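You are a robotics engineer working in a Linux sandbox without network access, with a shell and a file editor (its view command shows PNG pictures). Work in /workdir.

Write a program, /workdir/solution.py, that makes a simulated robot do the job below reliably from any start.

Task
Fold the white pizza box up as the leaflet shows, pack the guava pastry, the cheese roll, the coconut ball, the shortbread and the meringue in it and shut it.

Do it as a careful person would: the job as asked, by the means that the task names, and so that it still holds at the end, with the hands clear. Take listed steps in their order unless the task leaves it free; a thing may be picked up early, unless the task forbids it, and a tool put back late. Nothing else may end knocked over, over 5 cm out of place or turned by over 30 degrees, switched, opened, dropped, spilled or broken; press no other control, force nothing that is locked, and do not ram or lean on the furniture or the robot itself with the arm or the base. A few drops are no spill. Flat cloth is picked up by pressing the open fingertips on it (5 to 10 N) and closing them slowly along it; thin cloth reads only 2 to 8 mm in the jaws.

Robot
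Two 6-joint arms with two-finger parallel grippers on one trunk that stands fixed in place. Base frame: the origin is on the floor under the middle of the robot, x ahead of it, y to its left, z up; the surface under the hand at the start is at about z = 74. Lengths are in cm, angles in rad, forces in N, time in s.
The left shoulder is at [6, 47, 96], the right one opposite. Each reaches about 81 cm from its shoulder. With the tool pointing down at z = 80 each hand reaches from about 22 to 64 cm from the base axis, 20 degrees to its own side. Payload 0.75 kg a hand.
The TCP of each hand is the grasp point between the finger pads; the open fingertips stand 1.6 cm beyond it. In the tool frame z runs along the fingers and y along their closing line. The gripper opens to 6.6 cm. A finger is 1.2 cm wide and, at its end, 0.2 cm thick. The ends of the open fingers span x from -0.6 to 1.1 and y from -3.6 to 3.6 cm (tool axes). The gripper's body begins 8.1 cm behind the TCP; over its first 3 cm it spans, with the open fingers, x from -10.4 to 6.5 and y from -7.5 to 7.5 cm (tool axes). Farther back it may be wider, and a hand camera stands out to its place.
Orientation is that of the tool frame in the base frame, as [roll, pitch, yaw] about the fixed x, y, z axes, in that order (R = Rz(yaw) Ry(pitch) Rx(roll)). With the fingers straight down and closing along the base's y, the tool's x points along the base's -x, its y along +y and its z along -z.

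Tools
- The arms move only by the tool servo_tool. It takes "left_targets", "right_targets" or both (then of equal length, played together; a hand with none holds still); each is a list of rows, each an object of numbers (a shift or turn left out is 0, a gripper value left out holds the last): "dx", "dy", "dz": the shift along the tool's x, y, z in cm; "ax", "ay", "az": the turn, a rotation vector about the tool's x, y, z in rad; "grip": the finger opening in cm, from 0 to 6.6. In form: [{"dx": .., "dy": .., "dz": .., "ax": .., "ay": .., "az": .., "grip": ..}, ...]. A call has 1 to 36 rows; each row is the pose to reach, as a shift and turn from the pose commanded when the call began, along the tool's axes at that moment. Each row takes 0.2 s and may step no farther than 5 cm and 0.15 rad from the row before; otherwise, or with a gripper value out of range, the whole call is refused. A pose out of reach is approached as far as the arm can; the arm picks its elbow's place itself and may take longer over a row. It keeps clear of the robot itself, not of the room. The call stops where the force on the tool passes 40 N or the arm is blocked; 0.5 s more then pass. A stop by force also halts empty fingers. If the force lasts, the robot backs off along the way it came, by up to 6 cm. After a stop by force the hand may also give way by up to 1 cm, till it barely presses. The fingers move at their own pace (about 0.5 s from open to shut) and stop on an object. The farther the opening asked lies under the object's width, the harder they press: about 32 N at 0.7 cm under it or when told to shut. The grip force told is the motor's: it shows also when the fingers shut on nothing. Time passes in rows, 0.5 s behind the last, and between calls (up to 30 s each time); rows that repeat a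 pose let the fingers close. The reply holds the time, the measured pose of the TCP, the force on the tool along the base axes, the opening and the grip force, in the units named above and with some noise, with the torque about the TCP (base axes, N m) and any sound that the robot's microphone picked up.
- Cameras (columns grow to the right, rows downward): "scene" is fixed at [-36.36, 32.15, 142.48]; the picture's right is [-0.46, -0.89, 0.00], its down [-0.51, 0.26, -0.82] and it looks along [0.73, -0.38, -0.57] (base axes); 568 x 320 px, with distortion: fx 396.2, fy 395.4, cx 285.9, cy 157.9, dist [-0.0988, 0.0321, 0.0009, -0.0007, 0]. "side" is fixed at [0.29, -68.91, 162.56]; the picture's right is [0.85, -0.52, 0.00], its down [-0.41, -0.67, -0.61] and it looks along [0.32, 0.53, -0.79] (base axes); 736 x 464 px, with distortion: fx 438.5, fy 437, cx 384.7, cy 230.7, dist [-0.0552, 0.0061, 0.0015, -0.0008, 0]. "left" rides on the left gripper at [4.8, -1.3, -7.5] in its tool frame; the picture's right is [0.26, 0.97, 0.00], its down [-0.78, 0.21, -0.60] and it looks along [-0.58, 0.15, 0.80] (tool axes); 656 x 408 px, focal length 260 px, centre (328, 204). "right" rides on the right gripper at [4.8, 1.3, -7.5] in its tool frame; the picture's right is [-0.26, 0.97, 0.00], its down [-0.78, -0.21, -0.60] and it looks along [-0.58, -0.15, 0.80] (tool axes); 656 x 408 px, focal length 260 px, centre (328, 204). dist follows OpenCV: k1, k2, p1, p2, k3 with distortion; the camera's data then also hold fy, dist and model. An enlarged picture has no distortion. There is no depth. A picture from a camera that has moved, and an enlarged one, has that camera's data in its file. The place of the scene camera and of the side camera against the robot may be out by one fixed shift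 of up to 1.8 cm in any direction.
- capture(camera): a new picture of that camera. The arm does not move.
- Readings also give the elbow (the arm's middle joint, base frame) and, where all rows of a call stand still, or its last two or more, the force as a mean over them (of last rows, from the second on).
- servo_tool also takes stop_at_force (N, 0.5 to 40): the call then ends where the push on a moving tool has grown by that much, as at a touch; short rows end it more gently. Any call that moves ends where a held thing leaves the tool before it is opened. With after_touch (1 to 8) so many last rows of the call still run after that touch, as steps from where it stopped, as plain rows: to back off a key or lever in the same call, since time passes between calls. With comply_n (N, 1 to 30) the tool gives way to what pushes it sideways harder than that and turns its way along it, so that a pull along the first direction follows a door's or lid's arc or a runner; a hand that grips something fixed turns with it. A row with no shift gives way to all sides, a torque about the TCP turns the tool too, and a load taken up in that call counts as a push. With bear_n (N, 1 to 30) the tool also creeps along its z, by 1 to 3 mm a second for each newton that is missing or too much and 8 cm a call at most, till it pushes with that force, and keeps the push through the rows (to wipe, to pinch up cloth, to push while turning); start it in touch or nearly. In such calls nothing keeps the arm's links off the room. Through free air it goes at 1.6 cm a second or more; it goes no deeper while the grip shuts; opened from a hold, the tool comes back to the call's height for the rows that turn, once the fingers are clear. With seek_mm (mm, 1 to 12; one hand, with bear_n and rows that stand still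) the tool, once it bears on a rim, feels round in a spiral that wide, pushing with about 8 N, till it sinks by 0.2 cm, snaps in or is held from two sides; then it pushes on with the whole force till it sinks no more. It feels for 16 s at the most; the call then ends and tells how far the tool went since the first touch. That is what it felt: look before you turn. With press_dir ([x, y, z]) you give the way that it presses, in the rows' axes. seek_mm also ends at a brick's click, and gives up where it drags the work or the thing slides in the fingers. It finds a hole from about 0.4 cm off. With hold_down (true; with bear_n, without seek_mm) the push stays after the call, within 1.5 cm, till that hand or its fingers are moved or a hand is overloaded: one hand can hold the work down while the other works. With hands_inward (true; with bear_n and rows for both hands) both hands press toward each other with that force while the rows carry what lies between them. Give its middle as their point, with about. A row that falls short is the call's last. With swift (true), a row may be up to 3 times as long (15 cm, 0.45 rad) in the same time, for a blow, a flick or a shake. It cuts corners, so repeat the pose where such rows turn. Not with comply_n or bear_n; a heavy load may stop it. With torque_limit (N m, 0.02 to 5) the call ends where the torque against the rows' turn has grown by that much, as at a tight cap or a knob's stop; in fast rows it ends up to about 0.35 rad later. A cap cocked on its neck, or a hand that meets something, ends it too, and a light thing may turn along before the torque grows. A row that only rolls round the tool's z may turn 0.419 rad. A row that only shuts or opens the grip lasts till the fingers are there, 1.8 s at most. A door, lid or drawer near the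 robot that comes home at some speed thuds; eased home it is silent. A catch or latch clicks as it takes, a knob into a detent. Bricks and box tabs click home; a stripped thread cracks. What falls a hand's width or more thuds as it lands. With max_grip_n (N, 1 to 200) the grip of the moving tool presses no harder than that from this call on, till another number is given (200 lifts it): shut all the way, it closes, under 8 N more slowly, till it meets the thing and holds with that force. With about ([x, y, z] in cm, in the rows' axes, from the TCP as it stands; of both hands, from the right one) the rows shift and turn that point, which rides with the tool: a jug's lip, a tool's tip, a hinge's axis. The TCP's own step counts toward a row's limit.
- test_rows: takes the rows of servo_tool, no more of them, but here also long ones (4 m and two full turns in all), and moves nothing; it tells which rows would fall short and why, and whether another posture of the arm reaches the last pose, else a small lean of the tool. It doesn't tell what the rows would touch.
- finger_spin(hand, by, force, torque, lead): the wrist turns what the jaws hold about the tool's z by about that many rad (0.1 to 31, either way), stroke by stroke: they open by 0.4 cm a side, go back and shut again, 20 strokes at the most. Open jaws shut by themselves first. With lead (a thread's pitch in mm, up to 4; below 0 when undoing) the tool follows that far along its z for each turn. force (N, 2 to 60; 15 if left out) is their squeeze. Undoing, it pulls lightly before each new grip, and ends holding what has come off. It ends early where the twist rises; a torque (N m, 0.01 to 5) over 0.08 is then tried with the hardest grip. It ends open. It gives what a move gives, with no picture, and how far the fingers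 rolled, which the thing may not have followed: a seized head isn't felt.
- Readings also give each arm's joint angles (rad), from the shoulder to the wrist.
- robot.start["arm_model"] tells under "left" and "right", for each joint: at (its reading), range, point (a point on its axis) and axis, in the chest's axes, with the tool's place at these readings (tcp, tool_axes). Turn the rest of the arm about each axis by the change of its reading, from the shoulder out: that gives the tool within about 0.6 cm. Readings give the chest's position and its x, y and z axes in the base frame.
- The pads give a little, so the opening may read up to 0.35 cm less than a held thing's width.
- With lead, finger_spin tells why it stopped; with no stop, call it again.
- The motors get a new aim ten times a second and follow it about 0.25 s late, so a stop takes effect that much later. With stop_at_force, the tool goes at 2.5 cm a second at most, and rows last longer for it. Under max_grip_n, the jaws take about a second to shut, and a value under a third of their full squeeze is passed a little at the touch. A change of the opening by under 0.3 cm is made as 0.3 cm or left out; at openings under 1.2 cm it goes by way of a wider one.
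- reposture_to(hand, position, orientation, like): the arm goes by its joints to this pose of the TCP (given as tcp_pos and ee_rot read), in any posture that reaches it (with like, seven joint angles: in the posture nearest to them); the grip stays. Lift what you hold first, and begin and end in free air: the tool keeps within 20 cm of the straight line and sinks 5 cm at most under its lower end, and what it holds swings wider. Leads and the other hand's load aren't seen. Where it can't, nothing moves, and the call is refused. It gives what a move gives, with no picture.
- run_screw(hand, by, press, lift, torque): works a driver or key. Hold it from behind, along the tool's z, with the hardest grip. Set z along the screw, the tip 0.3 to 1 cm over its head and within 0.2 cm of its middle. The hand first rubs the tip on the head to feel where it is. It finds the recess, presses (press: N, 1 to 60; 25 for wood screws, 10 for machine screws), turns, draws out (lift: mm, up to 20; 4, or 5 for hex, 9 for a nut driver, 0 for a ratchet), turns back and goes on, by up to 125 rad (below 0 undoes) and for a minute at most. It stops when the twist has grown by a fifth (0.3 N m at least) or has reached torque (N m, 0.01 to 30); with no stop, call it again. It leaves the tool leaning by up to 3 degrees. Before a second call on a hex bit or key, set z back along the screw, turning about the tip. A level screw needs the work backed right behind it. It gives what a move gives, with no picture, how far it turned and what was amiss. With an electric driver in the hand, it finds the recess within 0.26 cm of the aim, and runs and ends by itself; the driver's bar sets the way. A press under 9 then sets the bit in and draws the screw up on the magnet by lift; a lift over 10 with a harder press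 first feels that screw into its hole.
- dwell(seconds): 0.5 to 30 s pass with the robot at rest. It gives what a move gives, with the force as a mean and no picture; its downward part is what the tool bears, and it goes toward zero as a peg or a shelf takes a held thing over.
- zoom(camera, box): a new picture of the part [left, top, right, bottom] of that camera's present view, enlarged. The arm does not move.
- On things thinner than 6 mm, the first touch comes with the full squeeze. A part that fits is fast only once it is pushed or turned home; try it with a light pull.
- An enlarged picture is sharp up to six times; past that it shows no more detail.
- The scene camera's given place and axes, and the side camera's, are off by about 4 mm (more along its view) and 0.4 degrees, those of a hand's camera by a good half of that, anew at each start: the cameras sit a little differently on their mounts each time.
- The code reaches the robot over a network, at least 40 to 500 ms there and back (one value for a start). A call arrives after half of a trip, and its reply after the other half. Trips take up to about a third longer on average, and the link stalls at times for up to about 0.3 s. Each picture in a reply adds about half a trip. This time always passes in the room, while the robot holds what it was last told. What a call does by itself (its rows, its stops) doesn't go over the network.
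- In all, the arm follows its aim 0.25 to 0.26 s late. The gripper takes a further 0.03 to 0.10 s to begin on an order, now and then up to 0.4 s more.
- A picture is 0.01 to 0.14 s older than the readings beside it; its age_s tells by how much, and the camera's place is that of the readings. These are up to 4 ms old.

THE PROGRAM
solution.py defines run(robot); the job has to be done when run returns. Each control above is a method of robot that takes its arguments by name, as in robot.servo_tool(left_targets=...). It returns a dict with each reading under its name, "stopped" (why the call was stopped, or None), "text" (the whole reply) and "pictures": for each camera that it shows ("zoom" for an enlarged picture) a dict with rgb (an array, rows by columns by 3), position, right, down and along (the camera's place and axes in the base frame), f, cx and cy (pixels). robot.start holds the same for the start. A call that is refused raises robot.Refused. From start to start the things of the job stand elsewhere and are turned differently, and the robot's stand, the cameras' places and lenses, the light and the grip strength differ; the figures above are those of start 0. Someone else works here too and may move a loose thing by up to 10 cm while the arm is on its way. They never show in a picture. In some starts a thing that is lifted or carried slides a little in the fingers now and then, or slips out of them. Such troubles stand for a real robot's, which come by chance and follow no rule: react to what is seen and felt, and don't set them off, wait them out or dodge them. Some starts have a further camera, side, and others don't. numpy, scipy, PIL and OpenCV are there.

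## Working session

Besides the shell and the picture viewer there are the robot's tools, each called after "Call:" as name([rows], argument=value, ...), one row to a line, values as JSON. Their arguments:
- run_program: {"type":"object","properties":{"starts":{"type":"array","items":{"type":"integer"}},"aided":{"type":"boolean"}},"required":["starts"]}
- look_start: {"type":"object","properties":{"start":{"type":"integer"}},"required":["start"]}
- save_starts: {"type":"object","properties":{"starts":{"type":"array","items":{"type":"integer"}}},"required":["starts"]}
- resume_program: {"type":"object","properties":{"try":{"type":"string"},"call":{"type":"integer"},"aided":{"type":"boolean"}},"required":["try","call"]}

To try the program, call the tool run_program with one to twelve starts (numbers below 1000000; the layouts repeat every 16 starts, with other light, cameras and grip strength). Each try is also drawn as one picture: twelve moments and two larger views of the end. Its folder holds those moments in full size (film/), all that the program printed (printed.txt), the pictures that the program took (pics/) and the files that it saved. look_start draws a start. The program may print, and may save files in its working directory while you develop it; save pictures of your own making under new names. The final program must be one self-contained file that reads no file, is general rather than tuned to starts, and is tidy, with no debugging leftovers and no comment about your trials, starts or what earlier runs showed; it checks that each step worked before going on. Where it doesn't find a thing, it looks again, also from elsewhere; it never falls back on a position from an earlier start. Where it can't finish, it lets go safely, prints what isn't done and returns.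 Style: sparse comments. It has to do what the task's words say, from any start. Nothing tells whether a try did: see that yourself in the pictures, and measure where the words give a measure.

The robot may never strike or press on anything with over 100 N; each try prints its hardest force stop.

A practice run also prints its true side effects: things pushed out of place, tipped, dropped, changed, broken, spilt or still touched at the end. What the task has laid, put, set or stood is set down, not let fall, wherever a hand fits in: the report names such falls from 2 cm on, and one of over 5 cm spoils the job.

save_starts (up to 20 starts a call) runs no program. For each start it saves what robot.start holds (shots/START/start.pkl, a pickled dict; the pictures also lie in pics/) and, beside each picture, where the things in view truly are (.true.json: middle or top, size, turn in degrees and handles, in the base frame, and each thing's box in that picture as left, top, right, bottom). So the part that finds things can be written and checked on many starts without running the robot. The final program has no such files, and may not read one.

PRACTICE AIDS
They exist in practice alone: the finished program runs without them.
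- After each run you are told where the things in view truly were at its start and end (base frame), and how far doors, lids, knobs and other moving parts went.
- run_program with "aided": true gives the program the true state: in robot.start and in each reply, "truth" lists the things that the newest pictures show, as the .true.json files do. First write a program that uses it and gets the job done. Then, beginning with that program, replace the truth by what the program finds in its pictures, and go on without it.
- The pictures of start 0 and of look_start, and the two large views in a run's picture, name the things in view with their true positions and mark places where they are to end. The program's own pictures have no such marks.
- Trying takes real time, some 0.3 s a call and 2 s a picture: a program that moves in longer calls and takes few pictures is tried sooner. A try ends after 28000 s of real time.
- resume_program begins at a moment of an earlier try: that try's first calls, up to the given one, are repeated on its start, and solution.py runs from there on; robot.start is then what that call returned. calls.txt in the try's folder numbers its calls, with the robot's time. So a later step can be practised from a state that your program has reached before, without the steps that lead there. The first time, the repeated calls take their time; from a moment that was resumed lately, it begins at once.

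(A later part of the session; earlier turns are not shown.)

```bash
cd /workdir; cat dev/rig.py
```

```text
from arm import *
import time

FOLDS = [n for n in PANELS if n != 'base']
CAL = {'right': slice(0, 15), 'left': slice(15, 30)}
CAM = {'scene': slice(30, 36), 'side': slice(36, 42)}
BOX, FOLD = slice(42, 45), slice(45, 45 + len(FOLDS))


def sample(img, uv):
    uv = uv.astype(np.float32)
    return cv2.remap(img, uv[..., 0], uv[..., 1], cv2.INTER_LINEAR, borderMode=cv2.BORDER_REPLICATE)


def finger_edges(opening):
    rows = []
    a, b = np.array([0.8, opening / 2 + 0.015, 1.6]), np.array([-0.21, opening / 2 + 0.015, 1.6])
    for s in (1, -1):
        for p, d, u in ((a, b - a, np.linspace(0.25, 0.75, 6)),
                        (b, [-1.747, 0.471, -5], np.linspace(0.08, 0.85, 14)),
                        (a + [0, 0.15, 0], [0.989, 2.234, -5], np.linspace(0.08, 0.6, 12))):
            rows.append(np.c_[p + np.outer(u, d), np.tile(d, (len(u), 1))] * [1, s, 1, 1, s, 1])
    return np.vstack(rows)


def finger_mask(view, mount, opening):
    mask = np.zeros((view.h, view.w), np.uint8)
    for s in (1, -1):
        pts = [(x, s * (opening / 2 + y), z) for z, xs, ys in
               ((1.6, (-0.21, 0.8), (0, 0.2)), (-3.0, (-1.85, 1.75), (0.4, 2.3)),
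                (-5.0, (-2.7, 2.5), (0.6, 3.1)), (-7.5, (-2.7, 2.0), (0.6, 3.1)))
               for x in xs for y in ys]
        uv = np.clip(view.project(mount, pts), -3000, 3000)
        cv2.fillConvexPoly(mask, cv2.convexHull(uv.astype(np.int32)), 1)
    return cv2.dilate(mask, np.ones((7, 7), np.uint8))


class Edges:
    """Edge strengths of a picture along given normals."""

    def __init__(self, view, mask=None):
        rgb = cv2.GaussianBlur(view.rgb.astype(np.float32), (0, 0), 0.7)
        white = rgb.min(2)
        top = np.percentile(white, 98)
        self.view = view
        self.white = (white / top).astype(np.float32)
        self.hidden = (np.zeros_like(white) if mask is None else mask).astype(np.float32)
        dark = (rgb.max(2) < 0.3 * top).astype(np.uint8)
        dark = cv2.morphologyEx(dark, cv2.MORPH_OPEN, np.ones((7, 7), np.uint8))
        self.hidden = np.maximum(self.hidden, cv2.dilate(dark, np.ones((3, 3), np.uint8)))

    def profile(self, uv, n, kind, reach):
        s = np.arange(-reach - 2, reach + 2.01, 0.5)
        pts = uv[:, None] + s[None, :, None] * n[:, None]
        w = sample(self.white, pts)
        inner, outer = w[:, 2:-6], w[:, 6:-2]
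        g = (inner - outer) / np.maximum(np.maximum(inner, outer), 0.4)
        g = np.where(kind[:, None] == 0, g, abs(g) * 2)
        seen = (sample(self.hidden, pts[:, 4:-4]) < 0.1) & self.view.inside(pts[:, 4:-4])
        return s[4:-4], np.where(seen & (w[:, :-8] > 0.3), np.minimum(g, 0.35) + 0.05 * g, 0), seen

    def match(self, uv, n, kind, reach):
        s, g, seen = self.profile(uv, n, kind, reach)
        k = np.clip((g * np.exp(-0.5 * (s / reach) ** 2)).argmax(1), 1, len(s) - 2)
        r = np.arange(len(k))
        wide = sample(self.white, uv[:, None] + (s[k][:, None] + np.arange(-2.5, 2.6, 0.5))[..., None] * n[:, None])
        slope = wide[:, :-1] - wide[:, 1:]
        slope = np.maximum(slope * np.sign(slope[:, 3:7].sum(1))[:, None], 0) ** 2 + 1e-9
        off = s[k] + slope @ np.arange(-2.25, 2.3, 0.5) / slope.sum(1)
        return off, g[r, k] > 0.08, seen[:, len(s) // 2]


class Rig:
    def __init__(self, robot):
        self.robot = robot
        self.arms = {s: Arm(s, robot.start) for s in CAL}
        self.x = np.zeros(FOLD.stop)
        arm = [0.02, 0.01, 0.01, 0.06, 0.06, 0.06] + [0.2] * 3 + [0.004] * 3
        self.P = np.diag(np.square(arm + [0.01, 0.01, 0.3] + arm + [1.0, 1.0, 0.3]
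                                   + ([1.5] * 3 + [0.008] * 3) * 2 + [1.5, 1.5, 0.05] + [0.1] * len(FOLDS)))
        self.reply = robot.start

    def box(self, x=None):
        bx, by, turn = (self.x if x is None else x)[BOX]
        return frame(rv([0, 0, turn]), [bx, by, TABLE])

    @property
    def folds(self):
        return dict(zip(FOLDS, self.x[FOLD]))

    def expect(self, name, angle, spread):
        i = FOLD.start + FOLDS.index(name)
        self.x[i] = angle
        self.P[i, :] = self.P[:, i] = 0
        self.P[i, i] = spread ** 2

    def loosen(self, shift, turn):
        self.P[BOX, BOX] += np.diag([shift, shift, turn]) ** 2

    def store(self, x, P):
        self.x, self.P = x, (P + P.T) / 2
        for s, arm in self.arms.items():
            arm.cal = x[CAL[s]]

    def eye(self, camera, view, x):
        if camera in CAL:
            return inv(self.box(x)) @ self.arms[camera].camera(x[CAL[camera]])
        return inv(self.box(x)) @ nudge(view.pose, x[CAM[camera]])

    def picture(self, camera):
        return View(self.robot.capture(camera=camera)['pictures'][camera])

    def hidden(self, camera, view):
        if camera not in CAL:
            return np.zeros((view.h, view.w), np.uint8)
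        arm = self.arms[camera]
        return finger_mask(view, nudge(MOUNT[camera], arm.cal[6:12]), arm.opening)

    def fit_mount(self, side, view):
        arm, part = self.arms[side], slice(CAL[side].start + 6, CAL[side].start + 12)
        E = finger_edges(arm.opening)
        value = cv2.GaussianBlur(view.rgb.astype(np.float32).max(2), (0, 0), 0.6)
        d, prior = self.x[part].copy(), np.linalg.inv(self.P[part, part])
        for reach in (16, 8, 4, 3):
            def pixels(d, pts=E[:, :3]):
                return view.project(nudge(MOUNT[side], d), pts)
            uv = pixels(d)
            t = pixels(d, E[:, :3] + 0.01 * E[:, 3:]) - uv
            n = np.c_[t[:, 1], -t[:, 0]] / np.linalg.norm(t, axis=1)[:, None]
            core = np.repeat(pixels(d, [[0, s * (arm.opening / 2 + 0.5), -1] for s in (1, -1)]), len(E) // 2, 0)
            n *= np.sign(((uv - core) * n).sum(1))[:, None]
            s = np.arange(-reach - 1, reach + 1.01, 0.25)
            p = sample(value, uv[:, None] + s[None, :, None] * n[:, None])
            g = np.where(p[:, :-8] < 110, p[:, 8:] - p[:, :-8], 0)
            ok = (g.max(1) > 30) & view.inside(uv)
            target = uv + s[4:-4][g.argmax(1)][:, None] * n
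            for _ in range(3):
                e = ((pixels(d) - target) * n).sum(1)
                J = np.stack([((pixels(d + h) - pixels(d)) * n).sum(1) / 1e-4 for h in 1e-4 * np.eye(6)], 1)
                scale = max(0.6, reach / 5)
                w = ok / (scale ** 2 + e ** 2) * 0.3
                H = J.T @ (J * w[:, None]) + prior
                d = d - np.linalg.solve(H, J.T @ (w * e) + prior @ (d - self.x[part]))
        if (ok & (abs(e) < 1)).sum() < 30:
            return False
        self.x[part] = d
        self.P[part, part] = np.linalg.inv(H) + np.diag([0.03] * 3 + [0.0] * 3) ** 2
        self.store(self.x, self.P)
        return True

    def fit(self, camera, view, guess, reaches):
        """Fit the box to one picture; gives the new state, its covariance and the match."""
        edges = Edges(view, self.hidden(camera, view))
        pose0, folds0 = self.eye(camera, view, self.x), self.x[FOLD]
        m = 6 + len(FOLDS)
        G = np.zeros((m, len(self.x)))
        G[6:, FOLD] = np.eye(len(FOLDS))
        for i in np.r_[CAL.get(camera) or CAM[camera], BOX]:
            x = self.x.copy()
            x[i] += 1e-5
            G[:6, i] = gap(pose0, self.eye(camera, view, x)) / 1e-5
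        S = G @ self.P @ G.T + np.diag([0.04] * 3 + [0.0015] * 3 + [0.3] * len(FOLDS)) ** 2
        prior = np.linalg.inv(S)
        y = np.r_[gap(pose0, self.eye(camera, view, guess)), guess[FOLD] - folds0]
        free = list(range(6)) + [i for i in range(6, m) if S[i, i] > 0.5]

        def unpack(y):
            return nudge(pose0, y[:6]), dict(zip(FOLDS, folds0 + y[6:]))

        for reach in reaches:
            index, local, uv, n, kind = visible_edges(view, *unpack(y))
            if len(index) < 10:
                return None
            off, found, seen = edges.match(uv, n, kind, reach)
            target = uv + off[:, None] * n

            def misfit(y):
                pose, folds = unpack(y)
                return ((view.project(pose, place_samples(panel_frames(folds), index, local)) - target) * n).sum(1)

            e = misfit(y)
            J = np.zeros((len(e), m))
            for i in free:
                J[:, i] = (misfit(y + 1e-4 * np.eye(m)[i]) - e) / 1e-4
            scale, step = max(0.7, reach / 4), np.zeros(m)
            for _ in range(5):
                w = found * np.where(kind == 0, 0.3, 0.15) / (1 + ((e + J @ step) / scale) ** 2) ** 2 / scale ** 2
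                H = J.T @ (J * w[:, None]) + prior
                step = -np.linalg.solve(H, J.T @ (w * e) + prior @ y)
            y, e = y + step, e + J @ step
        gain = self.P @ G.T @ prior
        good = found & (abs(e) < 1.5)
        outline = seen & (kind == 0)
        return dict(x=self.x + gain @ y, P=self.P - gain @ (S - np.linalg.inv(H)) @ gain.T,
                    score=good.sum() - 1.5 * (seen & ~good).sum() - y @ prior @ y / 2,
                    count=int(good.sum()), share=(good & outline).sum() / max(1, outline.sum()),
                    surprise=float(y @ prior @ y), pose=unpack(y)[0], folds=unpack(y)[1])

    def plan(self, arm, path, speed=2.5, spin=0.11):
        """Rows of joint angles, opening and push through (pose, opening[, push]) points."""
        rows, q, last, grip, push = [], arm.aim, arm.pose(arm.aim), arm.grip, arm.push
        for T, opening, *more in path:
            d = gap(last, T)
            load = more[0] if more else np.zeros(6)
            opening = grip if opening is None else opening
            n = max(1, int(np.ceil(max(np.linalg.norm(d[:3]) / speed, np.linalg.norm(d[3:]) / spin,
                                       np.linalg.norm((load - push)[:3]) / 7) - 0.01)))
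            for u in np.arange(1, n + 1) / n:
                q, miss = arm.solve(nudge(last, d * u), q)
                if miss > 0.1 or not arm.allows(q):
                    raise OutOfReach(f'{arm.side} hand: {T[:3, 3].round(1)} {q.round(2)} {miss:.2f}')
                rows.append((q, grip + (opening - grip) * u, push + (load - push) * u))
            last, grip, push = T, opening, load
        return rows

    def send(self, plans, **options):
        """Play joint rows, leading each joint by its friction band and by the push wanted."""
        total = max(len(p) for p in plans.values())
        for first in range(0, total, 34):
            targets, last = {}, {}
            for side, rows in plans.items():
                arm, out = self.arms[side], []
                for k in range(first, min(first + 34, total)):
                    q, grip, push = rows[min(k, len(rows) - 1)]
                    lead = arm.lead(q, push)
                    arm.way = np.clip(arm.way + (q + lead - arm.aim - arm.led) / np.radians(0.15), -1, 1)
                    T = arm.chain(q + lead + arm.bias + arm.band * arm.way)[0]
                    arm.aim, arm.grip, arm.push, arm.led = q, grip, push, lead
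                    d = gap(np.eye(4), inv(arm.sent) @ T)
                    out.append(dict(zip(('dx', 'dy', 'dz', 'ax', 'ay', 'az', 'grip'),
                                        map(float, [*d, np.clip(grip, 0, 6.6)]))))
                targets[side + '_targets'], last[side] = out + out[-1:], T
            self.reply = self.robot.servo_tool(**targets, **options)
            for side, arm in self.arms.items():
                arm.read(self.reply)
                arm.sent = last.get(side, arm.sent)
            if self.reply['stopped'] or 'out of reach' in self.reply['text']:
                for side in plans:
                    self.arms[side].settle()
                return False
        return True

    def move(self, side, path, speed=2.5, spin=0.11, **options):
        return self.send({side: self.plan(self.arms[side], path, speed, spin)}, **options)

    def route(self, side, poses, opening=None):
        """Straight lines through free air, the wrist turning within its range."""
        arm = self.arms[side]
        path, q = [], arm.aim
        for T in poses:
            goal = arm.posture(T)
            if goal is None:
                raise OutOfReach(f'{side} hand: {T[:3, 3].round(1)}')
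            p0 = arm.pose(q)[:3, 3]
            n = int(abs(goal - q)[3:].max() / 0.5) + 1
            for u in np.arange(1, n + 1) / n:
                path.append((frame(arm.pose(q + u * (goal - q))[:3, :3], p0 + u * (T[:3, 3] - p0)), opening))
            q = goal
        return path

    def travel(self, side, poses, opening=None, speed=3.8):
        ok = self.move(side, self.route(side, poses, opening), speed, 0.125)
        if ok:
            self.learn(side)
        return ok

    def learn(self, side):
        """In free air, what is left between aim and reading is the servo's own error."""
        arm = self.arms[side]
        for j in range(6):
            h = np.array([1.0, arm.way[j]])
            P = arm.doubt[j] + np.diag(np.radians([0.08, 0.02]) ** 2)
            gain = P @ h / (h @ P @ h + np.radians(0.12) ** 2)
            arm.bias[j], arm.band[j] = [arm.bias[j], arm.band[j]] + gain * (arm.aim[j] - arm.q[j])
            arm.doubt[j] = P - np.outer(gain, h @ P)
        arm.band = np.clip(arm.band, 0.001, 0.02)

    def error(self, side):
        arm = self.arms[side]
        return gap(arm.pose(arm.aim), arm.pose())


class OutOfReach(Exception):
    pass
```

```bash
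cd /workdir; cat dev/hands.py dev/scene.py
```

```text
from scene import *

WIDE = 6.6
PLATFORM = (17.0, 92.5)
BODY = np.array([(x, y, z) for x, y in ((-4.0, 7.5), (-4.0, -7.5), (3.0, 7.5), (3.0, -7.5), (6.0, 2.5), (6.0, -2.5))
                 for z in (-9.7, -12.7)] + [(x, y, -20.0) for x in (-3.5, 3.5) for y in (-3.5, 3.5)])


class Unfinished(Exception):
    pass


def upright(yaw=0.0, lean=0.0, toward=90.0):
    """Hand pointing down, turned by yaw; its top leans toward a compass direction (degrees)."""
    way = np.array([np.cos(np.radians(toward)), np.sin(np.radians(toward)), 0])
    return rv(np.cross(UP, way) * np.radians(lean)) @ rv(UP * np.radians(yaw)) @ DOWN


def raised(T, by):
    return frame(p=by * UP) @ T


def box_at(place):
    return frame(rv(UP * place[2]), [*place[:2], TABLE])


def off_platform(T):
    P = apply(T, BODY)
    return bool(((P[:, 0] > PLATFORM[0]) | (P[:, 2] > PLATFORM[1])).all())


class Hands(Rig):
    """Moving about over the table and keeping track of the box."""

    def __init__(self, robot):
        super().__init__(robot)
        self.shots = []
        self.mounted = set()

    def note(self, tag, side='right'):
        pass

    def reaches(self, side, T):
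        return off_platform(T) and self.arms[side].posture(T) is not None

    def hop(self, side, T, opening=None, height=8.0):
        """Go to a pose by way of a height that clears the box's walls."""
        arm = self.arms[side]
        now = arm.pose(arm.aim)
        far = np.linalg.norm(gap(now, T) * [1, 1, 0, 4, 4, 4]) > 1.5
        before = [raised(now, TABLE + height - now[2, 3])] * bool(far and now[2, 3] < TABLE + height - 1.2)
        after = [raised(T, TABLE + height - T[2, 3])] * bool(far and T[2, 3] < TABLE + height - 1.2)
        for _ in range(3):
            if self.travel(side, before + after + [T], opening):
                return
            self.move(side, [(raised(arm.pose(arm.aim), 4), None)])
            before = []
        raise Unfinished(f'the {side} hand is blocked')

    def shot(self, side):
        view = self.picture(side)
        if side not in self.mounted and self.arms[side].opening > 6 and self.fit_mount(side, view):
            self.mounted.add(side)
        return view

    def best_fit(self, side, view, guesses, reaches=(24, 16, 10, 6, 4, 3)):
        """Fit from each of several guesses of the state and keep the one that matches best."""
        fits = [f for f in (self.fit(side, view, guess, reaches) for guess in guesses) if f]
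        best = max(fits, key=lambda f: f['score'], default=None)
        self.seen = (view, best)
        if best and best['count'] > 30 and best['share'] > 0.72 and best['surprise'] < 30:
            self.store(best['x'], best['P'])
            return True
        return False

    def variants(self, part, values):
        out = [self.x.copy() for _ in values]
        for x, value in zip(out, values):
            x[part] = value
        return out

    def search(self, side, view, turn=45, moved=True):
        """Find the box anywhere in a picture."""
        x, P = self.x.copy(), self.P.copy()
        place, _ = locate(self, side, view, np.radians(np.arange(-turn, turn + 1, 3)))
        steps = [(0, 0, 0), (2, 0, 0.08), (-2, 0, -0.08), (0, 3, -0.08), (0, -3, 0.08), (2, -3, -0.12), (-2, 3, 0.12)]
        if moved:
            self.x[BOX] = place
            self.P[BOX, :] = self.P[:, BOX] = 0
            self.loosen(3, 0.1)
        if self.best_fit(side, view, self.variants(BOX, place + steps), (40, 24, 16, 10, 6, 4, 3)) \
                and self.seen[1]['count'] > 80:
            return True
        self.store(x, P)
        return False

    def overview(self, side='right'):
        """Look for the box from high up, from several places if need be."""
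        for x, y, yaw in ((30, -28, 0), (36, -18, 0), (32, -42, 0), (38, -30, 90), (26, -15, 0)):
            self.hop('right', frame(upright(yaw), (x, y, TABLE + 29)), WIDE, 29)
            if self.search('right', self.shot('right')):
                return
        raise Unfinished('the box is not to be seen')

    def see(self, side='right', name=None, angles=(), drift=1.0):
        """Update the box's place, and the angle of one fold, from the hand's camera."""
        view = self.shot(side)
        self.loosen(drift, 0.03 * drift)
        guesses = [self.x]
        for n in FOLDS:
            if self.folds[n] > 10:
                self.P[FOLD, FOLD][FOLDS.index(n), FOLDS.index(n)] += 1.0
        if name:
            names = ['top', 'inner'] if name == 'inner' else [name]
            angles = np.array(angles) / len(names)
            for n in names:
                self.expect(n, angles[0], 12 / len(names))
            guesses = self.variants([FOLD.start + FOLDS.index(n) for n in names], angles)
        if self.best_fit(side, view, guesses) or self.search(side, view, 21):
            return True
        self.overview()
        return False

    def stand_over(self, side, pose_of, opening=WIDE, height=8.0):
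        """Go to a pose given in terms of the box, until a look from there confirms its place."""
        for _ in range(4):
            T = pose_of()
            self.hop(side, T, opening, height)
            if self.see(side) and np.linalg.norm(gap(T, pose_of())[:3]) < 1.5:
                return
        raise Unfinished('the box does not stay in its place')

    def survey(self):
        """Find the box, learn the right arm's errors on it and map the free part of the table."""
        self.x[BOX] = 38, -25, 0
        self.overview()
        middle = np.array([np.clip(self.x[BOX][0], 36, 41), np.clip(self.x[BOX][1], -32, -22), TABLE])
        for offset, yaw, lean, toward in (((0, -8, 22), 0, 15, 180), ((2, -14, 17), 90, 0, 0), ((-6, 2, 11), 90, 25, -20),
                                          ((4, 14, 16), -90, 15, 150), ((-2, 6, 10), 0, 0, 0)):
            self.hop('right', frame(upright(yaw, lean, toward), middle + offset), WIDE)
            if self.see(drift=0.02):
                self.shots.append((self.seen[0], self.arms['right'].q.copy()))
            self.note('survey')
        self.map_table()

    def map_table(self):
        arm = self.arms['right']
        mount = nudge(MOUNT['right'], arm.cal[6:12])
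        free = np.zeros(GRID.shape[:2], np.uint8)
        for view, q in self.shots:
            free |= on_table(view, arm.tool(q) @ mount, [surfaces(view)[1] & ~finger_mask(view, mount, WIDE).astype(bool)])[0]
        self.shots = []
        rows = free[:, (GRID[0, :, 1] > -70) & (GRID[0, :, 1] < 0)].sum(1) > 12
        self.table_edge = GRID[rows.argmax(), 0, 0]
        free[GRID[..., 0] < self.table_edge + 2] = 1
        for poly in self.outline(self.x[BOX]):
            cv2.fillPoly(free, [np.round((poly - GRID[0, 0])[:, ::-1] / CELL).astype(np.int32)], 1)
        free = cv2.morphologyEx(free, cv2.MORPH_CLOSE, np.ones((3, 3), np.uint8))
        count, label, stats, _ = cv2.connectedComponentsWithStats(1 - free)
        blocked = (stats[:, cv2.CC_STAT_AREA] * CELL ** 2 > 120)[label] & (label > 0)
        self.room = cv2.distanceTransform((~blocked).astype(np.uint8), cv2.DIST_L2, 5) * CELL

    def outline(self, place):
        F, B = panel_frames(self.folds), box_at(place)
        return [apply(B @ F[n], np.c_[v[3], np.zeros(len(v[3]))])[:, :2] for n, v in PANELS.items()]

    def clearance(self, places):
        """Free table round the parts of the box that lie low, at each of these places."""
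        P = place_samples(panel_frames(self.folds), S_PANEL, S_POINT)
        P = P[P[:, 2] < 1.5][::3]
        c, s = np.cos(places[:, 2:]), np.sin(places[:, 2:])
        i = (places[:, :1] + c * P[:, 0] - s * P[:, 1] - GRID[0, 0, 0]) / CELL
        j = (places[:, 1:2] + s * P[:, 0] + c * P[:, 1] - GRID[0, 0, 1]) / CELL
        return self.room[np.clip(i.round().astype(int), 0, len(GRID) - 1),
                         np.clip(j.round().astype(int), 0, GRID.shape[1] - 1)].min(1)

    def let_go(self, side='right', opening=WIDE, by=6.5):
        arm = self.arms[side]
        T = arm.pose(arm.aim)
        self.move(side, [(T, opening), (raised(T, 0.5), opening), (raised(T, by), opening)])
        self.learn(side)

    def make_room(self, want, needs, margin=2.5):
        """Unless the hands reach all that they need to, bring the box to the nearest free place where they do."""
        def fits(place):
            return all(self.reaches(side, T) for side, T in needs(box_at(place)))

        for _ in range(4):
            if fits(self.x[BOX]):
                return True
            steps = np.stack(np.meshgrid(np.arange(-7, 7.1, 0.5), np.arange(-12, 12.1, 1.5), np.radians([-8, -4, 0, 4, 8])), -1).reshape(-1, 3)
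            places = steps + [*want, 0]
            room = self.clearance(places)
            cost = np.linalg.norm(steps * [1, 0.4, 12], axis=1) + 2.5 * np.maximum(0, margin - room)
            order = [i for i in cost.argsort() if room[i] > 0.4 and places[i, 0] > self.table_edge + 7][:400]
            place = next((p for p in places[order] if fits(p) and fits(p - [0.5, 0, 0]) and fits(p + [0.5, -0.7, 0])), None)
            if place is None:
                return False
            self.shift_box(place)
        return fits(self.x[BOX])

    def shift_box(self, place):
        """Carry the box by a raised side, or drag it under the fingertips while it is flat."""
        holds = [frame(upright(90), (s * 11.5, y, 2.3)) for s, n in ((1, 'side+'), (-1, 'side-')) for y in (-3, 4)
                 if self.folds[n] > 55]
        hold = next((H for H in holds if self.reaches('right', self.box() @ H) and self.reaches('right', box_at(place) @ H)), None)
        if hold is None:
            place = np.r_[place[:2], self.x[BOX][2]]
            H = frame(upright(0), (3, 0, THICK))
            self.stand_over('right', lambda: raised(self.box() @ H, 7))
            A, B = self.box() @ H, box_at(place) @ H
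            way = (B - A)[:3, 3] / (np.linalg.norm((B - A)[:3, 3]) + 1e-6)
            down = np.r_[-12 * UP, 0, 0, 0]
            pull = down + np.r_[5 * way, 0, 0, 0]
            self.move('right', [(raised(A, 0.5), WIDE), (A, WIDE, down), (A, WIDE, pull), (B, WIDE, pull), (B, WIDE, down)], 1.5)
            self.let_go()
        else:
            self.stand_over('right', lambda: raised(self.box() @ hold, 5.5))
            A, B = self.box() @ hold, box_at(place) @ hold
            self.move('right', [(A, 3.5), (A, 2), (A, 1), (A, 0), (A, 0), (raised(A, 0.15), 0)], 2, max_grip_n=200)
            self.move('right', [(raised(B, 0.15), 0)], 1.5, 0.06)
            self.move('right', [(B, 1), (B, 2.5), (B, 4), (raised(B, 5.5), WIDE)])
            self.learn('right')
        self.x[BOX] = place
        self.note('shifted')
        self.see(drift=1.3)
from rig import *

CELL = 0.5
GRID = np.stack(np.meshgrid(np.arange(5, 90, CELL), np.arange(-100, 60, CELL), indexing='ij'), -1)


def balanced(view):
    """The picture scaled so that the white card reads 1 in each colour."""
    rgb = cv2.GaussianBlur(view.rgb.astype(np.float32), (0, 0), 1.0)
    low = rgb.min(2)
    bright = (low > np.percentile(low, 90)) & (low < 250)
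    return rgb / np.maximum(np.median(rgb[bright], 0) if bright.sum() > 500 else np.full(3, 255.0), 60)


def surfaces(view):
    """Masks of white card and of the bare teal table."""
    r, g, b = np.moveaxis(balanced(view), 2, 0)
    low, high = np.minimum(np.minimum(r, g), b), np.maximum(np.maximum(r, g), b)
    return (low > 0.55) & (low > 0.82 * high), (g > 0.17) & (r < 0.8 * g) & (b < 1.16 * g) & (b > 0.75 * g)


def on_table(view, pose, masks, z=TABLE):
    """Picture masks laid out on the table's grid."""
    P = np.dstack([GRID, np.full(GRID.shape[:2], z)])
    uv = view.project(pose, P)
    seen = view.inside(uv) & ((P - pose[:3, 3]) @ pose[:3, 2] > 3)
    return [seen & (sample(m.astype(np.float32), uv) > 0.5) for m in masks]


def locate(rig, camera, view, turns):
    """Best place and turn for the box's outline in one picture, and how well it matches."""
    pose, box = rig.box() @ rig.eye(camera, view, rig.x), rig.box()
    white, _ = surfaces(view)
    free = ~rig.hidden(camera, view).astype(bool)
    white, free = on_table(view, pose, [white & free, free])
    vote = np.pad(np.where(white, 1.0, -1.0) * free, 100).astype(np.float32)
    F, eye, best = panel_frames(rig.folds), pose[:3, 3], (-np.inf,)
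    for turn in turns:
        shape = np.zeros((201, 201), np.uint8)
        for name, (_, _, _, poly) in PANELS.items():
            P = apply(box @ frame(rv(UP * turn)) @ F[name], np.c_[poly, np.zeros(len(poly))])
            P = eye + (P - eye) * ((eye[2] - TABLE) / np.maximum(eye[2] - P[:, 2:], 3))
            cv2.fillPoly(shape, [np.round((P - box[:3, 3])[:, 1::-1] / CELL + 100).astype(np.int32)], 1)
        outer, inner = (cv2.morphologyEx(shape, op, np.ones((7, 7), np.uint8)) for op in (cv2.MORPH_DILATE, cv2.MORPH_ERODE))
        weight = (0.3 * shape + 2.0 * shape - inner - outer).astype(np.float32)
        score = cv2.matchTemplate(vote, weight, cv2.TM_CCORR) * (GRID[..., 0] < 60)
        i = np.unravel_index(score.argmax(), score.shape)
        best = max(best, (score[i] * CELL ** 2, *GRID[i], rig.x[BOX][2] + turn))
    return np.array(best[1:]), best[0]
```

```bash
cd /workdir; cat dev/fold.py dev/tracing.py solution.py; cat dev/dbg.py
```

```text
from hands import *

# name: (middle of the stroke on the crease, way out, lengths of the panels that rise together)
FLAPS = {'side+': ((11.15, 0), (1, 0), [4.8]), 'side-': ((-11.15, 0), (-1, 0), [4.8]),
         'wing+': ((10.65, -25), (1, 0), [4.05]), 'wing-': ((-10.65, -25), (-1, 0), [4.05]),
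         'flap': ((0, -32.78), (0, -1), [4.12]), 'inner': ((0, 14.45), (0, 1), [0.69, 4.58]),
         'front': ((0, 9.65), (0, 1), [4.8])}
BENCH = (41.0, -29.0)
FLARE = 0.094
ELASTIC, SET = 16.5, 0.6


def turn2(degrees):
    c, s = np.cos(np.radians(degrees)), np.sin(np.radians(degrees))
    return np.array([[c, -s], [s, c]])


def outer_face(lengths, angle):
    """Points along a flap's lower face, from its crease, when it is raised by angle in all."""
    root, out = np.zeros(2), []
    for k, length in enumerate(lengths):
        R = turn2(angle * (k + 1) / len(lengths))
        out.append(root + np.c_[np.linspace(0, length, 50), np.full(50, -THICK / 2)] @ R.T)
        root = root + R[:, 0] * length
    return np.vstack(out)


def span(lengths, angle, depth, tilt):
    """Opening at which the outer finger meets a flap while the inner tip stands behind its crease."""
    a, b = ((outer_face(lengths, angle) + [depth + 0.2, -THICK / 2]) @ turn2(tilt)).T
    return (a - FLARE * b)[b >= min(0, b.max())].max() - 0.2


class Stance:
    """Hand poses astride a crease, with the inner fingertip on the panel behind it."""

    def __init__(self, box, point, way, yaw=None):
        self.box, self.point, self.way = box, np.array([*point, THICK]), np.array([*way, 0.0])
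        self.yaw = (0 if way[1] else np.pi / 2) if yaw is None else yaw

    def __call__(self, depth, tilt, opening, lift=0.0, down=0.0, inward=0.0, share=0.0, grip=None):
        R = rv(np.cross(self.way, UP) * np.radians(tilt))
        half = R @ self.way * (opening / 2 + 0.2)
        T = frame(R @ rv(UP * self.yaw) @ DOWN, self.point - (depth + 0.2) * self.way + lift * UP + half)
        force = self.box[:3, :3] @ (-down * UP - inward * self.way)
        return (self.box @ T, opening if grip is None else grip,
                np.r_[force, np.cross(self.box[:3, :3] @ half * (share - 1), force)])


class Folder(Hands):
    def angle(self, name):
        return self.folds[name] + (self.folds['top'] if name == 'inner' else 0)

    def stance(self, name):
        return Stance(self.box(), *FLAPS[name][:2])

    def step_off(self, S, path, depth):
        """Open and straighten the hand while it still holds the card down, then lift it."""
        if self.move('right', path + [S(depth, 0, WIDE, lift=0.5), S(depth, 0, WIDE, lift=7)], 2.5, 0.125):
            self.learn('right')
        else:
            self.let_go()

    def pry(self, name):
        """Pinch a low flap's edge against the card behind its crease, and tilt the hand to raise it."""
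        S, arm, lengths = self.stance(name), self.arms['right'], FLAPS[name][2]
        rest = self.angle(name)
        if rest < 5:
            d, tilt, w = WIDE - span(lengths, rest, 0, 0) + 0.6, -2.6, WIDE - 0.2
            path = [S(d - 1.5, -5, WIDE, lift=1.2), S(d - 1.5, -5, WIDE, lift=0.35),
                    S(d - 1.5, -5, WIDE, lift=0.3, down=2, share=2),
                    S(d - 0.1, -5, WIDE, lift=0.3, down=2, inward=2, share=2), S(d, tilt, WIDE, down=20, inward=3, share=1)]
        else:
            d, tilt, w = WIDE - 0.5 - span(lengths, rest, 0, 0), -1, WIDE - 0.6
            path = [S(d, tilt, WIDE, lift=1.2), S(d, tilt, WIDE, lift=0.1), S(d, tilt, WIDE, down=20, inward=3)]
        low = rest < 12
        ok = self.move('right', path, 1.5)
        self.note('press')
        ok = ok and self.move('right', [S(d, tilt, w, down=20, inward=3, grip=w - 1.3)], max_grip_n=13 if low else 10)
        self.note('close')
        drag = 0.0
        for tilts, force, rate in (((2, 6, 10, 15, 20), 13 if low else 10, 100), ((26, 32, 38, 43, 48), 9, 40)):
            if not ok or self.reply['right_grip_force'] < 3:
                break
            w, drag = arm.opening, 0.5 * low
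            ok = self.move('right', [S(d + drag * min(1, t / 20), t, w - (t - tilt) / rate, down=22 if low else 20,
                                       inward=6 if low and t <= 20 else 3, grip=w - 2) for t in tilts], 0.5, 0.11, max_grip_n=force)
            tilt = tilts[-1]
            self.note('tilt')
        if ok:
            self.step_off(S, [S(d + drag, tilt * 0.6, min(WIDE, arm.opening + 0.6), down=14), S(d + drag, 0, WIDE, down=14)], d + drag)
        else:
            self.let_go()
        return rest + 1.25 * tilt

    def sweep(self, name, top):
        """Close the outer finger on a raised flap, whose edge slides up it as the flap bends over."""
        S, lengths = self.stance(name), FLAPS[name][2]
        rest = self.angle(name)
        d = min(3.6, WIDE - 0.5 - span(lengths, rest, 0, 0))

        def at(angle, slack=0.0, **push):
            tilt = np.clip(angle - 80, 0, 50)
            return S(d, tilt, np.clip(span(lengths, angle, d, tilt) + slack, 0, WIDE), **push)

        angles = np.linspace(rest, top, int((top - rest) / 7) + 2)
        ok = self.move('right', [S(d, 0, WIDE, lift=1.2), S(d, 0, WIDE, lift=0.1), S(d, 0, WIDE, down=19, inward=3)]
                       + [at(a, down=21, inward=4) for a in angles], 2, 0.125, max_grip_n=200)
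        self.note(f'sweep {d:.1f} {top:.0f}')
        if ok:
            self.step_off(S, [at(a, 0.2, down=15) for a in np.linspace(top, 80, 4)[1:]] + [S(d, 0, WIDE, down=12)], d)
        else:
            self.let_go()
        return top

    def crease(self, name, enough, top=140):
        """Bend a flap again and again until it stays up at the angle wanted."""
        point, way, lengths = FLAPS[name]

        def needs(box):
            S, d = Stance(box, point, way), WIDE - span(lengths, min(60, self.angle(name)), 0, 0)
            first = S(d - 0.9, -5, WIDE) if self.angle(name) < 5 else S(min(3.6, d - 0.5), -1, WIDE)
            return [('right', first[0]), ('right', raised(first[0], 7)), ('right', S(2, 50, 2)[0])]

        def over():
            return self.stance(name)(1.8, 0, WIDE, lift=7)[0]

        for _ in range(9):
            if self.angle(name) >= enough:
                return
            if not self.make_room(BENCH, needs):
                raise Unfinished(f'there is no room to fold the {name}')
            if np.linalg.norm(gap(over(), self.arms['right'].pose()) * [1, 1, 0.5, 9, 9, 9]) > 3.5:
                self.stand_over('right', over)
                continue
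            before = self.angle(name)
            peak = self.pry(name) if before < 32 else self.sweep(name, top)
            settled = max(before, SET * (peak - ELASTIC * len(lengths)))
            self.note('up')
            self.see('right', name, [settled, (settled + before) / 2, before])
        raise Unfinished(f'the {name} does not stay up')

    def tuck_ear(self, name):
        """With one fingertip planted inside the corner, swing the other round it, taking the ear along."""
        sx, sy = (1 if name[-1] == '+' else -1), (1 if name[0] == 'f' else -1)

        def at(box, swing, opening, **more):
            way = (sx * np.sin(np.radians(swing)), sy * np.cos(np.radians(swing)))
            return Stance(box, (sx * 9.8, sy * 5.7), way, -np.radians(swing) * sx * sy)(0, 5, opening, **more)

        arc = ((40, 6.6), (20, 6.0), (0, 5.2), (-20, 4.2), (-32, 3.2), (-38, 2.3))
        for _ in range(4):
            if self.folds[name] > 58:
                return
            if not self.make_room(BENCH, lambda box: [('right', at(box, *p)[0]) for p in arc[::5]]):
                raise Unfinished(f'there is no room to fold the {name}')
            self.stand_over('right', lambda: at(self.box(), *arc[0], lift=7)[0])
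            B, before = self.box(), self.folds[name]
            ok = self.move('right', [at(B, *arc[0], lift=1), at(B, *arc[0], lift=0.1)] + [at(B, *p, down=18) for p in arc[:1] + arc], 2, 0.11, max_grip_n=200)
            self.note('ear')
            if ok and self.move('right', [at(B, *arc[-2], down=16), at(B, -10, 5.5, down=14), at(B, -10, 5.5, lift=0.7), at(B, -10, WIDE, lift=7)], 2.5, 0.125):
                self.learn('right')
            else:
                self.let_go()
            self.see('right', name, [68, 40, before])
        raise Unfinished(f'the {name} does not stay in')
from dbg import *
import dbg
def traced(cls):
    class T(cls):
        def note(s,tag,side='right'): dbg._state(s,tag,side); s.keep()
        def keep(s):
            if isinstance(s.robot,Counted):
                d={k:v for k,v in s.__dict__.items() if k not in('robot','seen','reply','shots')}
                pickle.dump((s.robot.n,d),open(f'ck_{s.robot.n}.pkl','wb'))
        def best_fit(s,side,view,guesses,*a):
            x0=s.x.copy(); P0=s.P.copy(); ok=super().best_fit(side,view,guesses,*a); f=s.seen[1]; tr=s.reply.get('truth',[]); b=tbox(tr); tf=tfolds(tr)
            if f:
                fo=dict(zip(FOLDS,f['x'][FOLD])); e=f['x'][BOX]-b[0] if b else np.zeros(3)
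                log(f'   {"ok" if ok else "NO"} {side[0]} #{s.robot.n} n{f["count"]} s{f["share"]:.2f} u{f["surprise"]:.0f} at({f["x"][BOX][0]:.1f} {f["x"][BOX][1]:.1f} {np.degrees(f["x"][BOX][2]):.1f}) off({e[0]:.1f} {e[1]:.1f} {np.degrees(e[2]):.1f})',' '.join(f'{k}={v:.0f}'+(f'!{tf[k]:.0f}' if k in tf and abs(tf[k]-v)>3 else '') for k,v in fo.items() if abs(v-x0[FOLD][FOLDS.index(k)])>1.5 or P0[FOLD,FOLD][FOLDS.index(k)].max()>9 or abs(tf.get(k,v)-v)>3))
            else: log('   NO fit')
            pickle.dump(dict(side=side,rgb=cv2.imencode('.jpg',view.rgb,[cv2.IMWRITE_JPEG_QUALITY,97])[1],K=view.K,x=x0,P=P0,q=s.arms[side].q,w=s.arms[side].opening,truth=tr,guesses=guesses),open(f'look_{s.robot.n}.pkl','wb'))
            return ok
    return T
def guard(f):
    import traceback; t=time.time(); log('begin',time.strftime('%T'))
    try: f()
    except Exception: log(traceback.format_exc()[-900:])
    log('end',time.strftime('%T'),round(time.time()-t),'cpu',round(time.process_time()))
import sys; sys.path.insert(0,'/workdir/dev')
from tracing import *
from fold import *
def run(robot):
    g=traced(Folder)(Counted(robot))
    def go():
        g.survey()
        for n in('side+','side-'): log('---',n); g.crease(n,66); g.note('done')
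        for n in('fear+','fear-','bear-','bear+'): log('---',n); g.tuck_ear(n); g.note('done')
        log('--- inner'); g.crease('inner',58,145); g.note('done')
    guard(go)
from rig import *
import pickle
from PIL import Image
np.set_printoptions(precision=2,suppress=True,linewidth=200)
NAMES={'front wall':'front','wall top':'top','inner wall':'inner','back wall':'back','lid':'lid','lid flap':'flap','left side':'side+','right side':'side-','left front ear':'fear+','right front ear':'fear-','left back ear':'bear+','right back ear':'bear-','left lid wing':'wing+','right lid wing':'wing-'}
def tbox(truth):
    for t in truth:
        if t['name']=='white pizza box': return np.array([*t['centre'][:2],np.radians((t['yaw']%360)-180)]),t['centre'][2],t['tilt']
    return None
def tfolds(truth): return {NAMES[t['name'][16:]]:t['now'] for t in truth if 'now' in t and t['name'][16:] in NAMES}
def draw(view,pose,folds={},k=1):
    im=cv2.resize(view.rgb,None,fx=k,fy=k,interpolation=cv2.INTER_CUBIC)
    idx,loc,uv,n,kind=visible_edges(view,pose,folds)
    for p,c in zip(uv,kind): cv2.circle(im,(int((p[0]+.5)*k*8-4),int((p[1]+.5)*k*8-4)),6,[(255,0,0),(0,0,255),(255,0,255)][c],-1,cv2.LINE_AA,3)
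    return im
LOG=None
def log(*a):
    global LOG
    LOG=LOG or open('log.txt','w')
    print(*a,file=LOG,flush=True)
def state(g,tag='',side='right'):
    tr=g.reply.get('truth',[]); b=tbox(tr); B=g.box(); a=g.arms[side]
    log(f'{tag:10s} t={g.reply["clock"]:.0f} tip',apply(inv(B),a.pose()[:3,3]),'err',B[:3,:3].T@g.error(side)[:3],'F',B[:3,:3].T@a.force,'w',a.opening,g.reply[side+'_grip_force'],
        'box',b and (b[0][:2],round(np.degrees(b[0][2])),b[1],b[2]),{k:v for k,v in tfolds(tr).items() if abs(v)>0.5},[l for l in g.reply['text'].split('\n') if 'sound' in l or 'heard' in l or 'click' in l] or '')
def snap(g,cam,at,half=16,name=None):
    v=View(g.robot.start['pictures'][cam]) if not hasattr(g,'cams') else g.cams[cam]
    p=apply(g.box(),at); u=v.project(v.pose,p); r=v.K[0,0]*half/np.linalg.norm(p-v.pose[:3,3]); ry=r*v.h/v.w
    return g.robot.zoom(camera=cam,box=[int(max(0,u[0]-r)),int(max(0,u[1]-ry)),int(min(v.w,u[0]+r)),int(min(v.h,u[1]+ry))])
def hand(g,p,yaw=0,tilt=(0,0,0)):
    return g.box()@frame(rv(np.radians(tilt))@rv([0,0,np.radians(yaw)])@DOWN,p)
def calibrate(g,truth):
    g.x[BOX]=tbox(truth)[0]
    for k,(p,yaw,tilt) in enumerate((([0,-4,18],0,(0,0,0)),([-2,-12,12],90,(0,0,0)),([-6,0,8],90,(10,25,0)),([4,8,9],-90,(-15,-15,0)),([-4,-4,8],0,(0,0,0)))):
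        g.travel('right',hand(g,p,yaw,tilt),6.6)
        v=g.picture('right')
        if k==0: log('mount',g.fit_mount('right',v),g.x[6:9])
        ok=g.look('right',v); f=g.seen[1]
        log(ok,f['count'],round(f['share'],2),round(f['surprise'],1),'dq',np.degrees(g.x[:6]),g.x[6:9],g.x[14:15],g.x[BOX],'qerr',np.degrees(g.arms['right'].q-g.arms['right'].aim),g.arms['right'].way,g.error('right')[:3])

class Counted:
    def __init__(s,robot,n=0): s._r=robot; s.n=n; s.start=robot.start; s.Refused=robot.Refused
    def __getattr__(s,k):
        f=getattr(s._r,k)
        def call(**kw):
            s.n+=1
            return f(**kw)
        return call
def ckpt(g,name):
    d={k:v for k,v in g.__dict__.items() if k not in('robot','seen')}
    d.setdefault('cams',{c:View(p) for c,p in g.robot.start['pictures'].items() if c in CAM})
    pickle.dump((g.robot.n,d),open(f'ck_{name}.pkl','wb')); log('CKPT',name,'call',g.robot.n)
def restore(robot,run,name,cls=None):
    import glob
    n,d=pickle.load(open(glob.glob(f'/workdir/runs/{run}*/ck_{name}.pkl')[0],'rb'))
    cls=cls or Rig; g=cls.__new__(cls); g.__dict__.update(d); g.robot=Counted(robot,n); g.store(g.x,g.P); return g
def state(g,tag='',side='right'):
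    tr=g.reply.get('truth',[]); b=tbox(tr); B=g.box(); a=g.arms[side]; T=inv(B)@a.pose()
    known={'clock','chest position','chest axes'}
    extra=[l for l in g.reply['text'].split('\n') if not l.startswith(('left_','right_','clock','chest','right joints','left joints'))]
    log(f'{tag:9s} #{getattr(g.robot,"n",0)} tips',apply(T,[0,a.opening/2,0]),apply(T,[0,-a.opening/2,0]),'err',(B[:3,:3].T@g.error(side)[:3]).round(1),'F',(B[:3,:3].T@a.force).round(0),'w',a.opening,g.reply[side+'_grip_force'],
        'box',b and (*b[0][:2].tolist(),round(np.degrees(b[0][2])),b[1],b[2]),{k:round(v,1) for k,v in tfolds(tr).items() if abs(v)>0.25},extra or '')
def state(g,tag='',side='right'):
    tr=g.reply.get('truth',[]); b=tbox(tr); B=g.box(); a=g.arms[side]; T=inv(B)@a.pose()
    extra=[l[:70] for l in g.reply['text'].split('\n') if not l.startswith(('left_','right_','clock','chest','right joints','left joints','stops so far'))]
    log(f'{tag:9s} #{getattr(g.robot,"n",0)} t{g.reply["clock"]:.0f} tips',apply(T,[0.,a.opening/2,0]),apply(T,[0.,-a.opening/2,0]),'err',(B[:3,:3].T@g.error(side)[:3]).round(1),'F',(B[:3,:3].T@a.force).round(0),'w',a.opening,g.reply[side+'_grip_force'],
        'box',b and (*b[0][:2].tolist(),round(np.degrees(b[0][2])),b[1],b[2]),{k:round(v,1) for k,v in tfolds(tr).items() if abs(v)>0.25},extra or '')
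def pinch(g,c,u,a,w,back=0.5,z=0.28,grip=None,yaw=None,roll=0):
    """inner tip 'back' behind crease point c, outward direction u, tilt a"""
    u=np.array([*u,0.]); R=rv(np.cross(u,UP)*np.radians(a))
    p=np.array([*c,z])-back*u+R@u*w/2
    yaw=(0 if abs(u[1])>0.5 else 90) if yaw is None else yaw
    return g.box()@frame(R@rv(u*np.radians(roll))@rv([0,0,np.radians(yaw)])@DOWN,p),w if grip is None else grip
def sync(g):
    b=tbox(g.reply.get('truth',[]))
    if b: g.x[BOX][:2]=b[0][:2]+g.off if hasattr(g,'off') else b[0][:2]
    if b and abs(g.x[BOX][2]-b[0][2])>0.01: g.x[BOX][2]=b[0][2]
def fold(g,n): return tfolds(g.reply.get('truth',[])).get(n,np.nan)
_state=state
def state(g,tag='',side='right'):
    _state(g,tag,side); save(g)
def save(g):
    if not hasattr(g,'cams'): g.cams={c:View(p) for c,p in g.robot.start['pictures'].items() if c in CAM}
    for v in g.cams.values(): v.rgb=None
    d={k:v for k,v in g.__dict__.items() if k not in('robot','seen','trace','reply')}
    pickle.dump((g.robot.n,d),open(f'ck_{g.robot.n}.pkl','wb'))
_restore=restore
def restore(robot,run,name,cls=None):
    g=_restore(robot,run,name,cls); g.reply=robot.start; return g
def corner(L,th):
    t=np.radians(th); return np.array([L*np.cos(t)+0.14*np.sin(t),0.14+L*np.sin(t)-0.14*np.cos(t)])
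def stuck(L,d,th0,phi0,th):
    I=np.array([-d,0.28]); p=np.radians(phi0); s=(corner(L,th0)-I)@[-np.sin(p),np.cos(p)]
    v=corner(L,th)-I; phi=np.arctan2(v[1],v[0])-np.arcsin(s/np.linalg.norm(v))
    return np.degrees(phi),np.sqrt(v@v-s*s)-0.094*max(s,0)
SPOT={'side+':((11.15,0),(1,0),4.8),'side-':((-11.15,0),(-1,0),4.8),'wing+':((10.65,-25),(1,0),4.05),'wing-':((-10.65,-25),(-1,0),4.05),'flap':((0,-32.78),(0,-1),4.12),'inner':((0,15.14),(0,1),4.58)}
def restore(robot,run,name,cls=None):
    g=_restore(robot,run,name,cls); g.reply=robot.start
    for a in g.arms.values():
        if not hasattr(a,'push'): a.push=np.zeros(6); a.led=np.zeros(6)
    return g
DATA=[]
def rec(g,side='right'):
    a=g.arms[side]
    DATA.append((a.aim+a.led+a.bias+a.band*a.way,a.q,a.force,np.array(g.reply[side+'_ft_torque']),a.chain(a.q)[1],a.way.copy(),a.push,g.reply['stopped']))
    pickle.dump(DATA,open('data.pkl','wb'))

def _state(g,tag='',side='right'):
    tr=g.reply.get('truth',[]); b=tbox(tr); B=g.box(); a=g.arms[side]; T=inv(B)@a.pose()
    extra=[l[:110] for l in g.reply['text'].split('\n') if l and not l.startswith(('left_','right_','clock','chest','right joints','left joints','stops so far'))]
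    f=lambda v,n=1:'('+' '.join(f'{x:.{n}f}' for x in v)+')'
    log(f'{tag:9s} #{getattr(g.robot,"n",0)} t{g.reply["clock"]:.0f} {side[0]}',f(apply(T,[0.,a.opening/2,0])),f(apply(T,[0.,-a.opening/2,0])),'e'+f(B[:3,:3].T@g.error(side)[:3]),'F'+f(B[:3,:3].T@a.force,0),f'w{a.opening:.2f}/{g.reply[side+"_grip_force"]:.0f}',
        'box'+f([*b[0][:2],np.degrees(b[0][2]),b[1]-74.1,b[2]]) if b else '',' '.join(f'{k}={v:.0f}' for k,v in tfolds(tr).items() if abs(v)>2),*extra)
```

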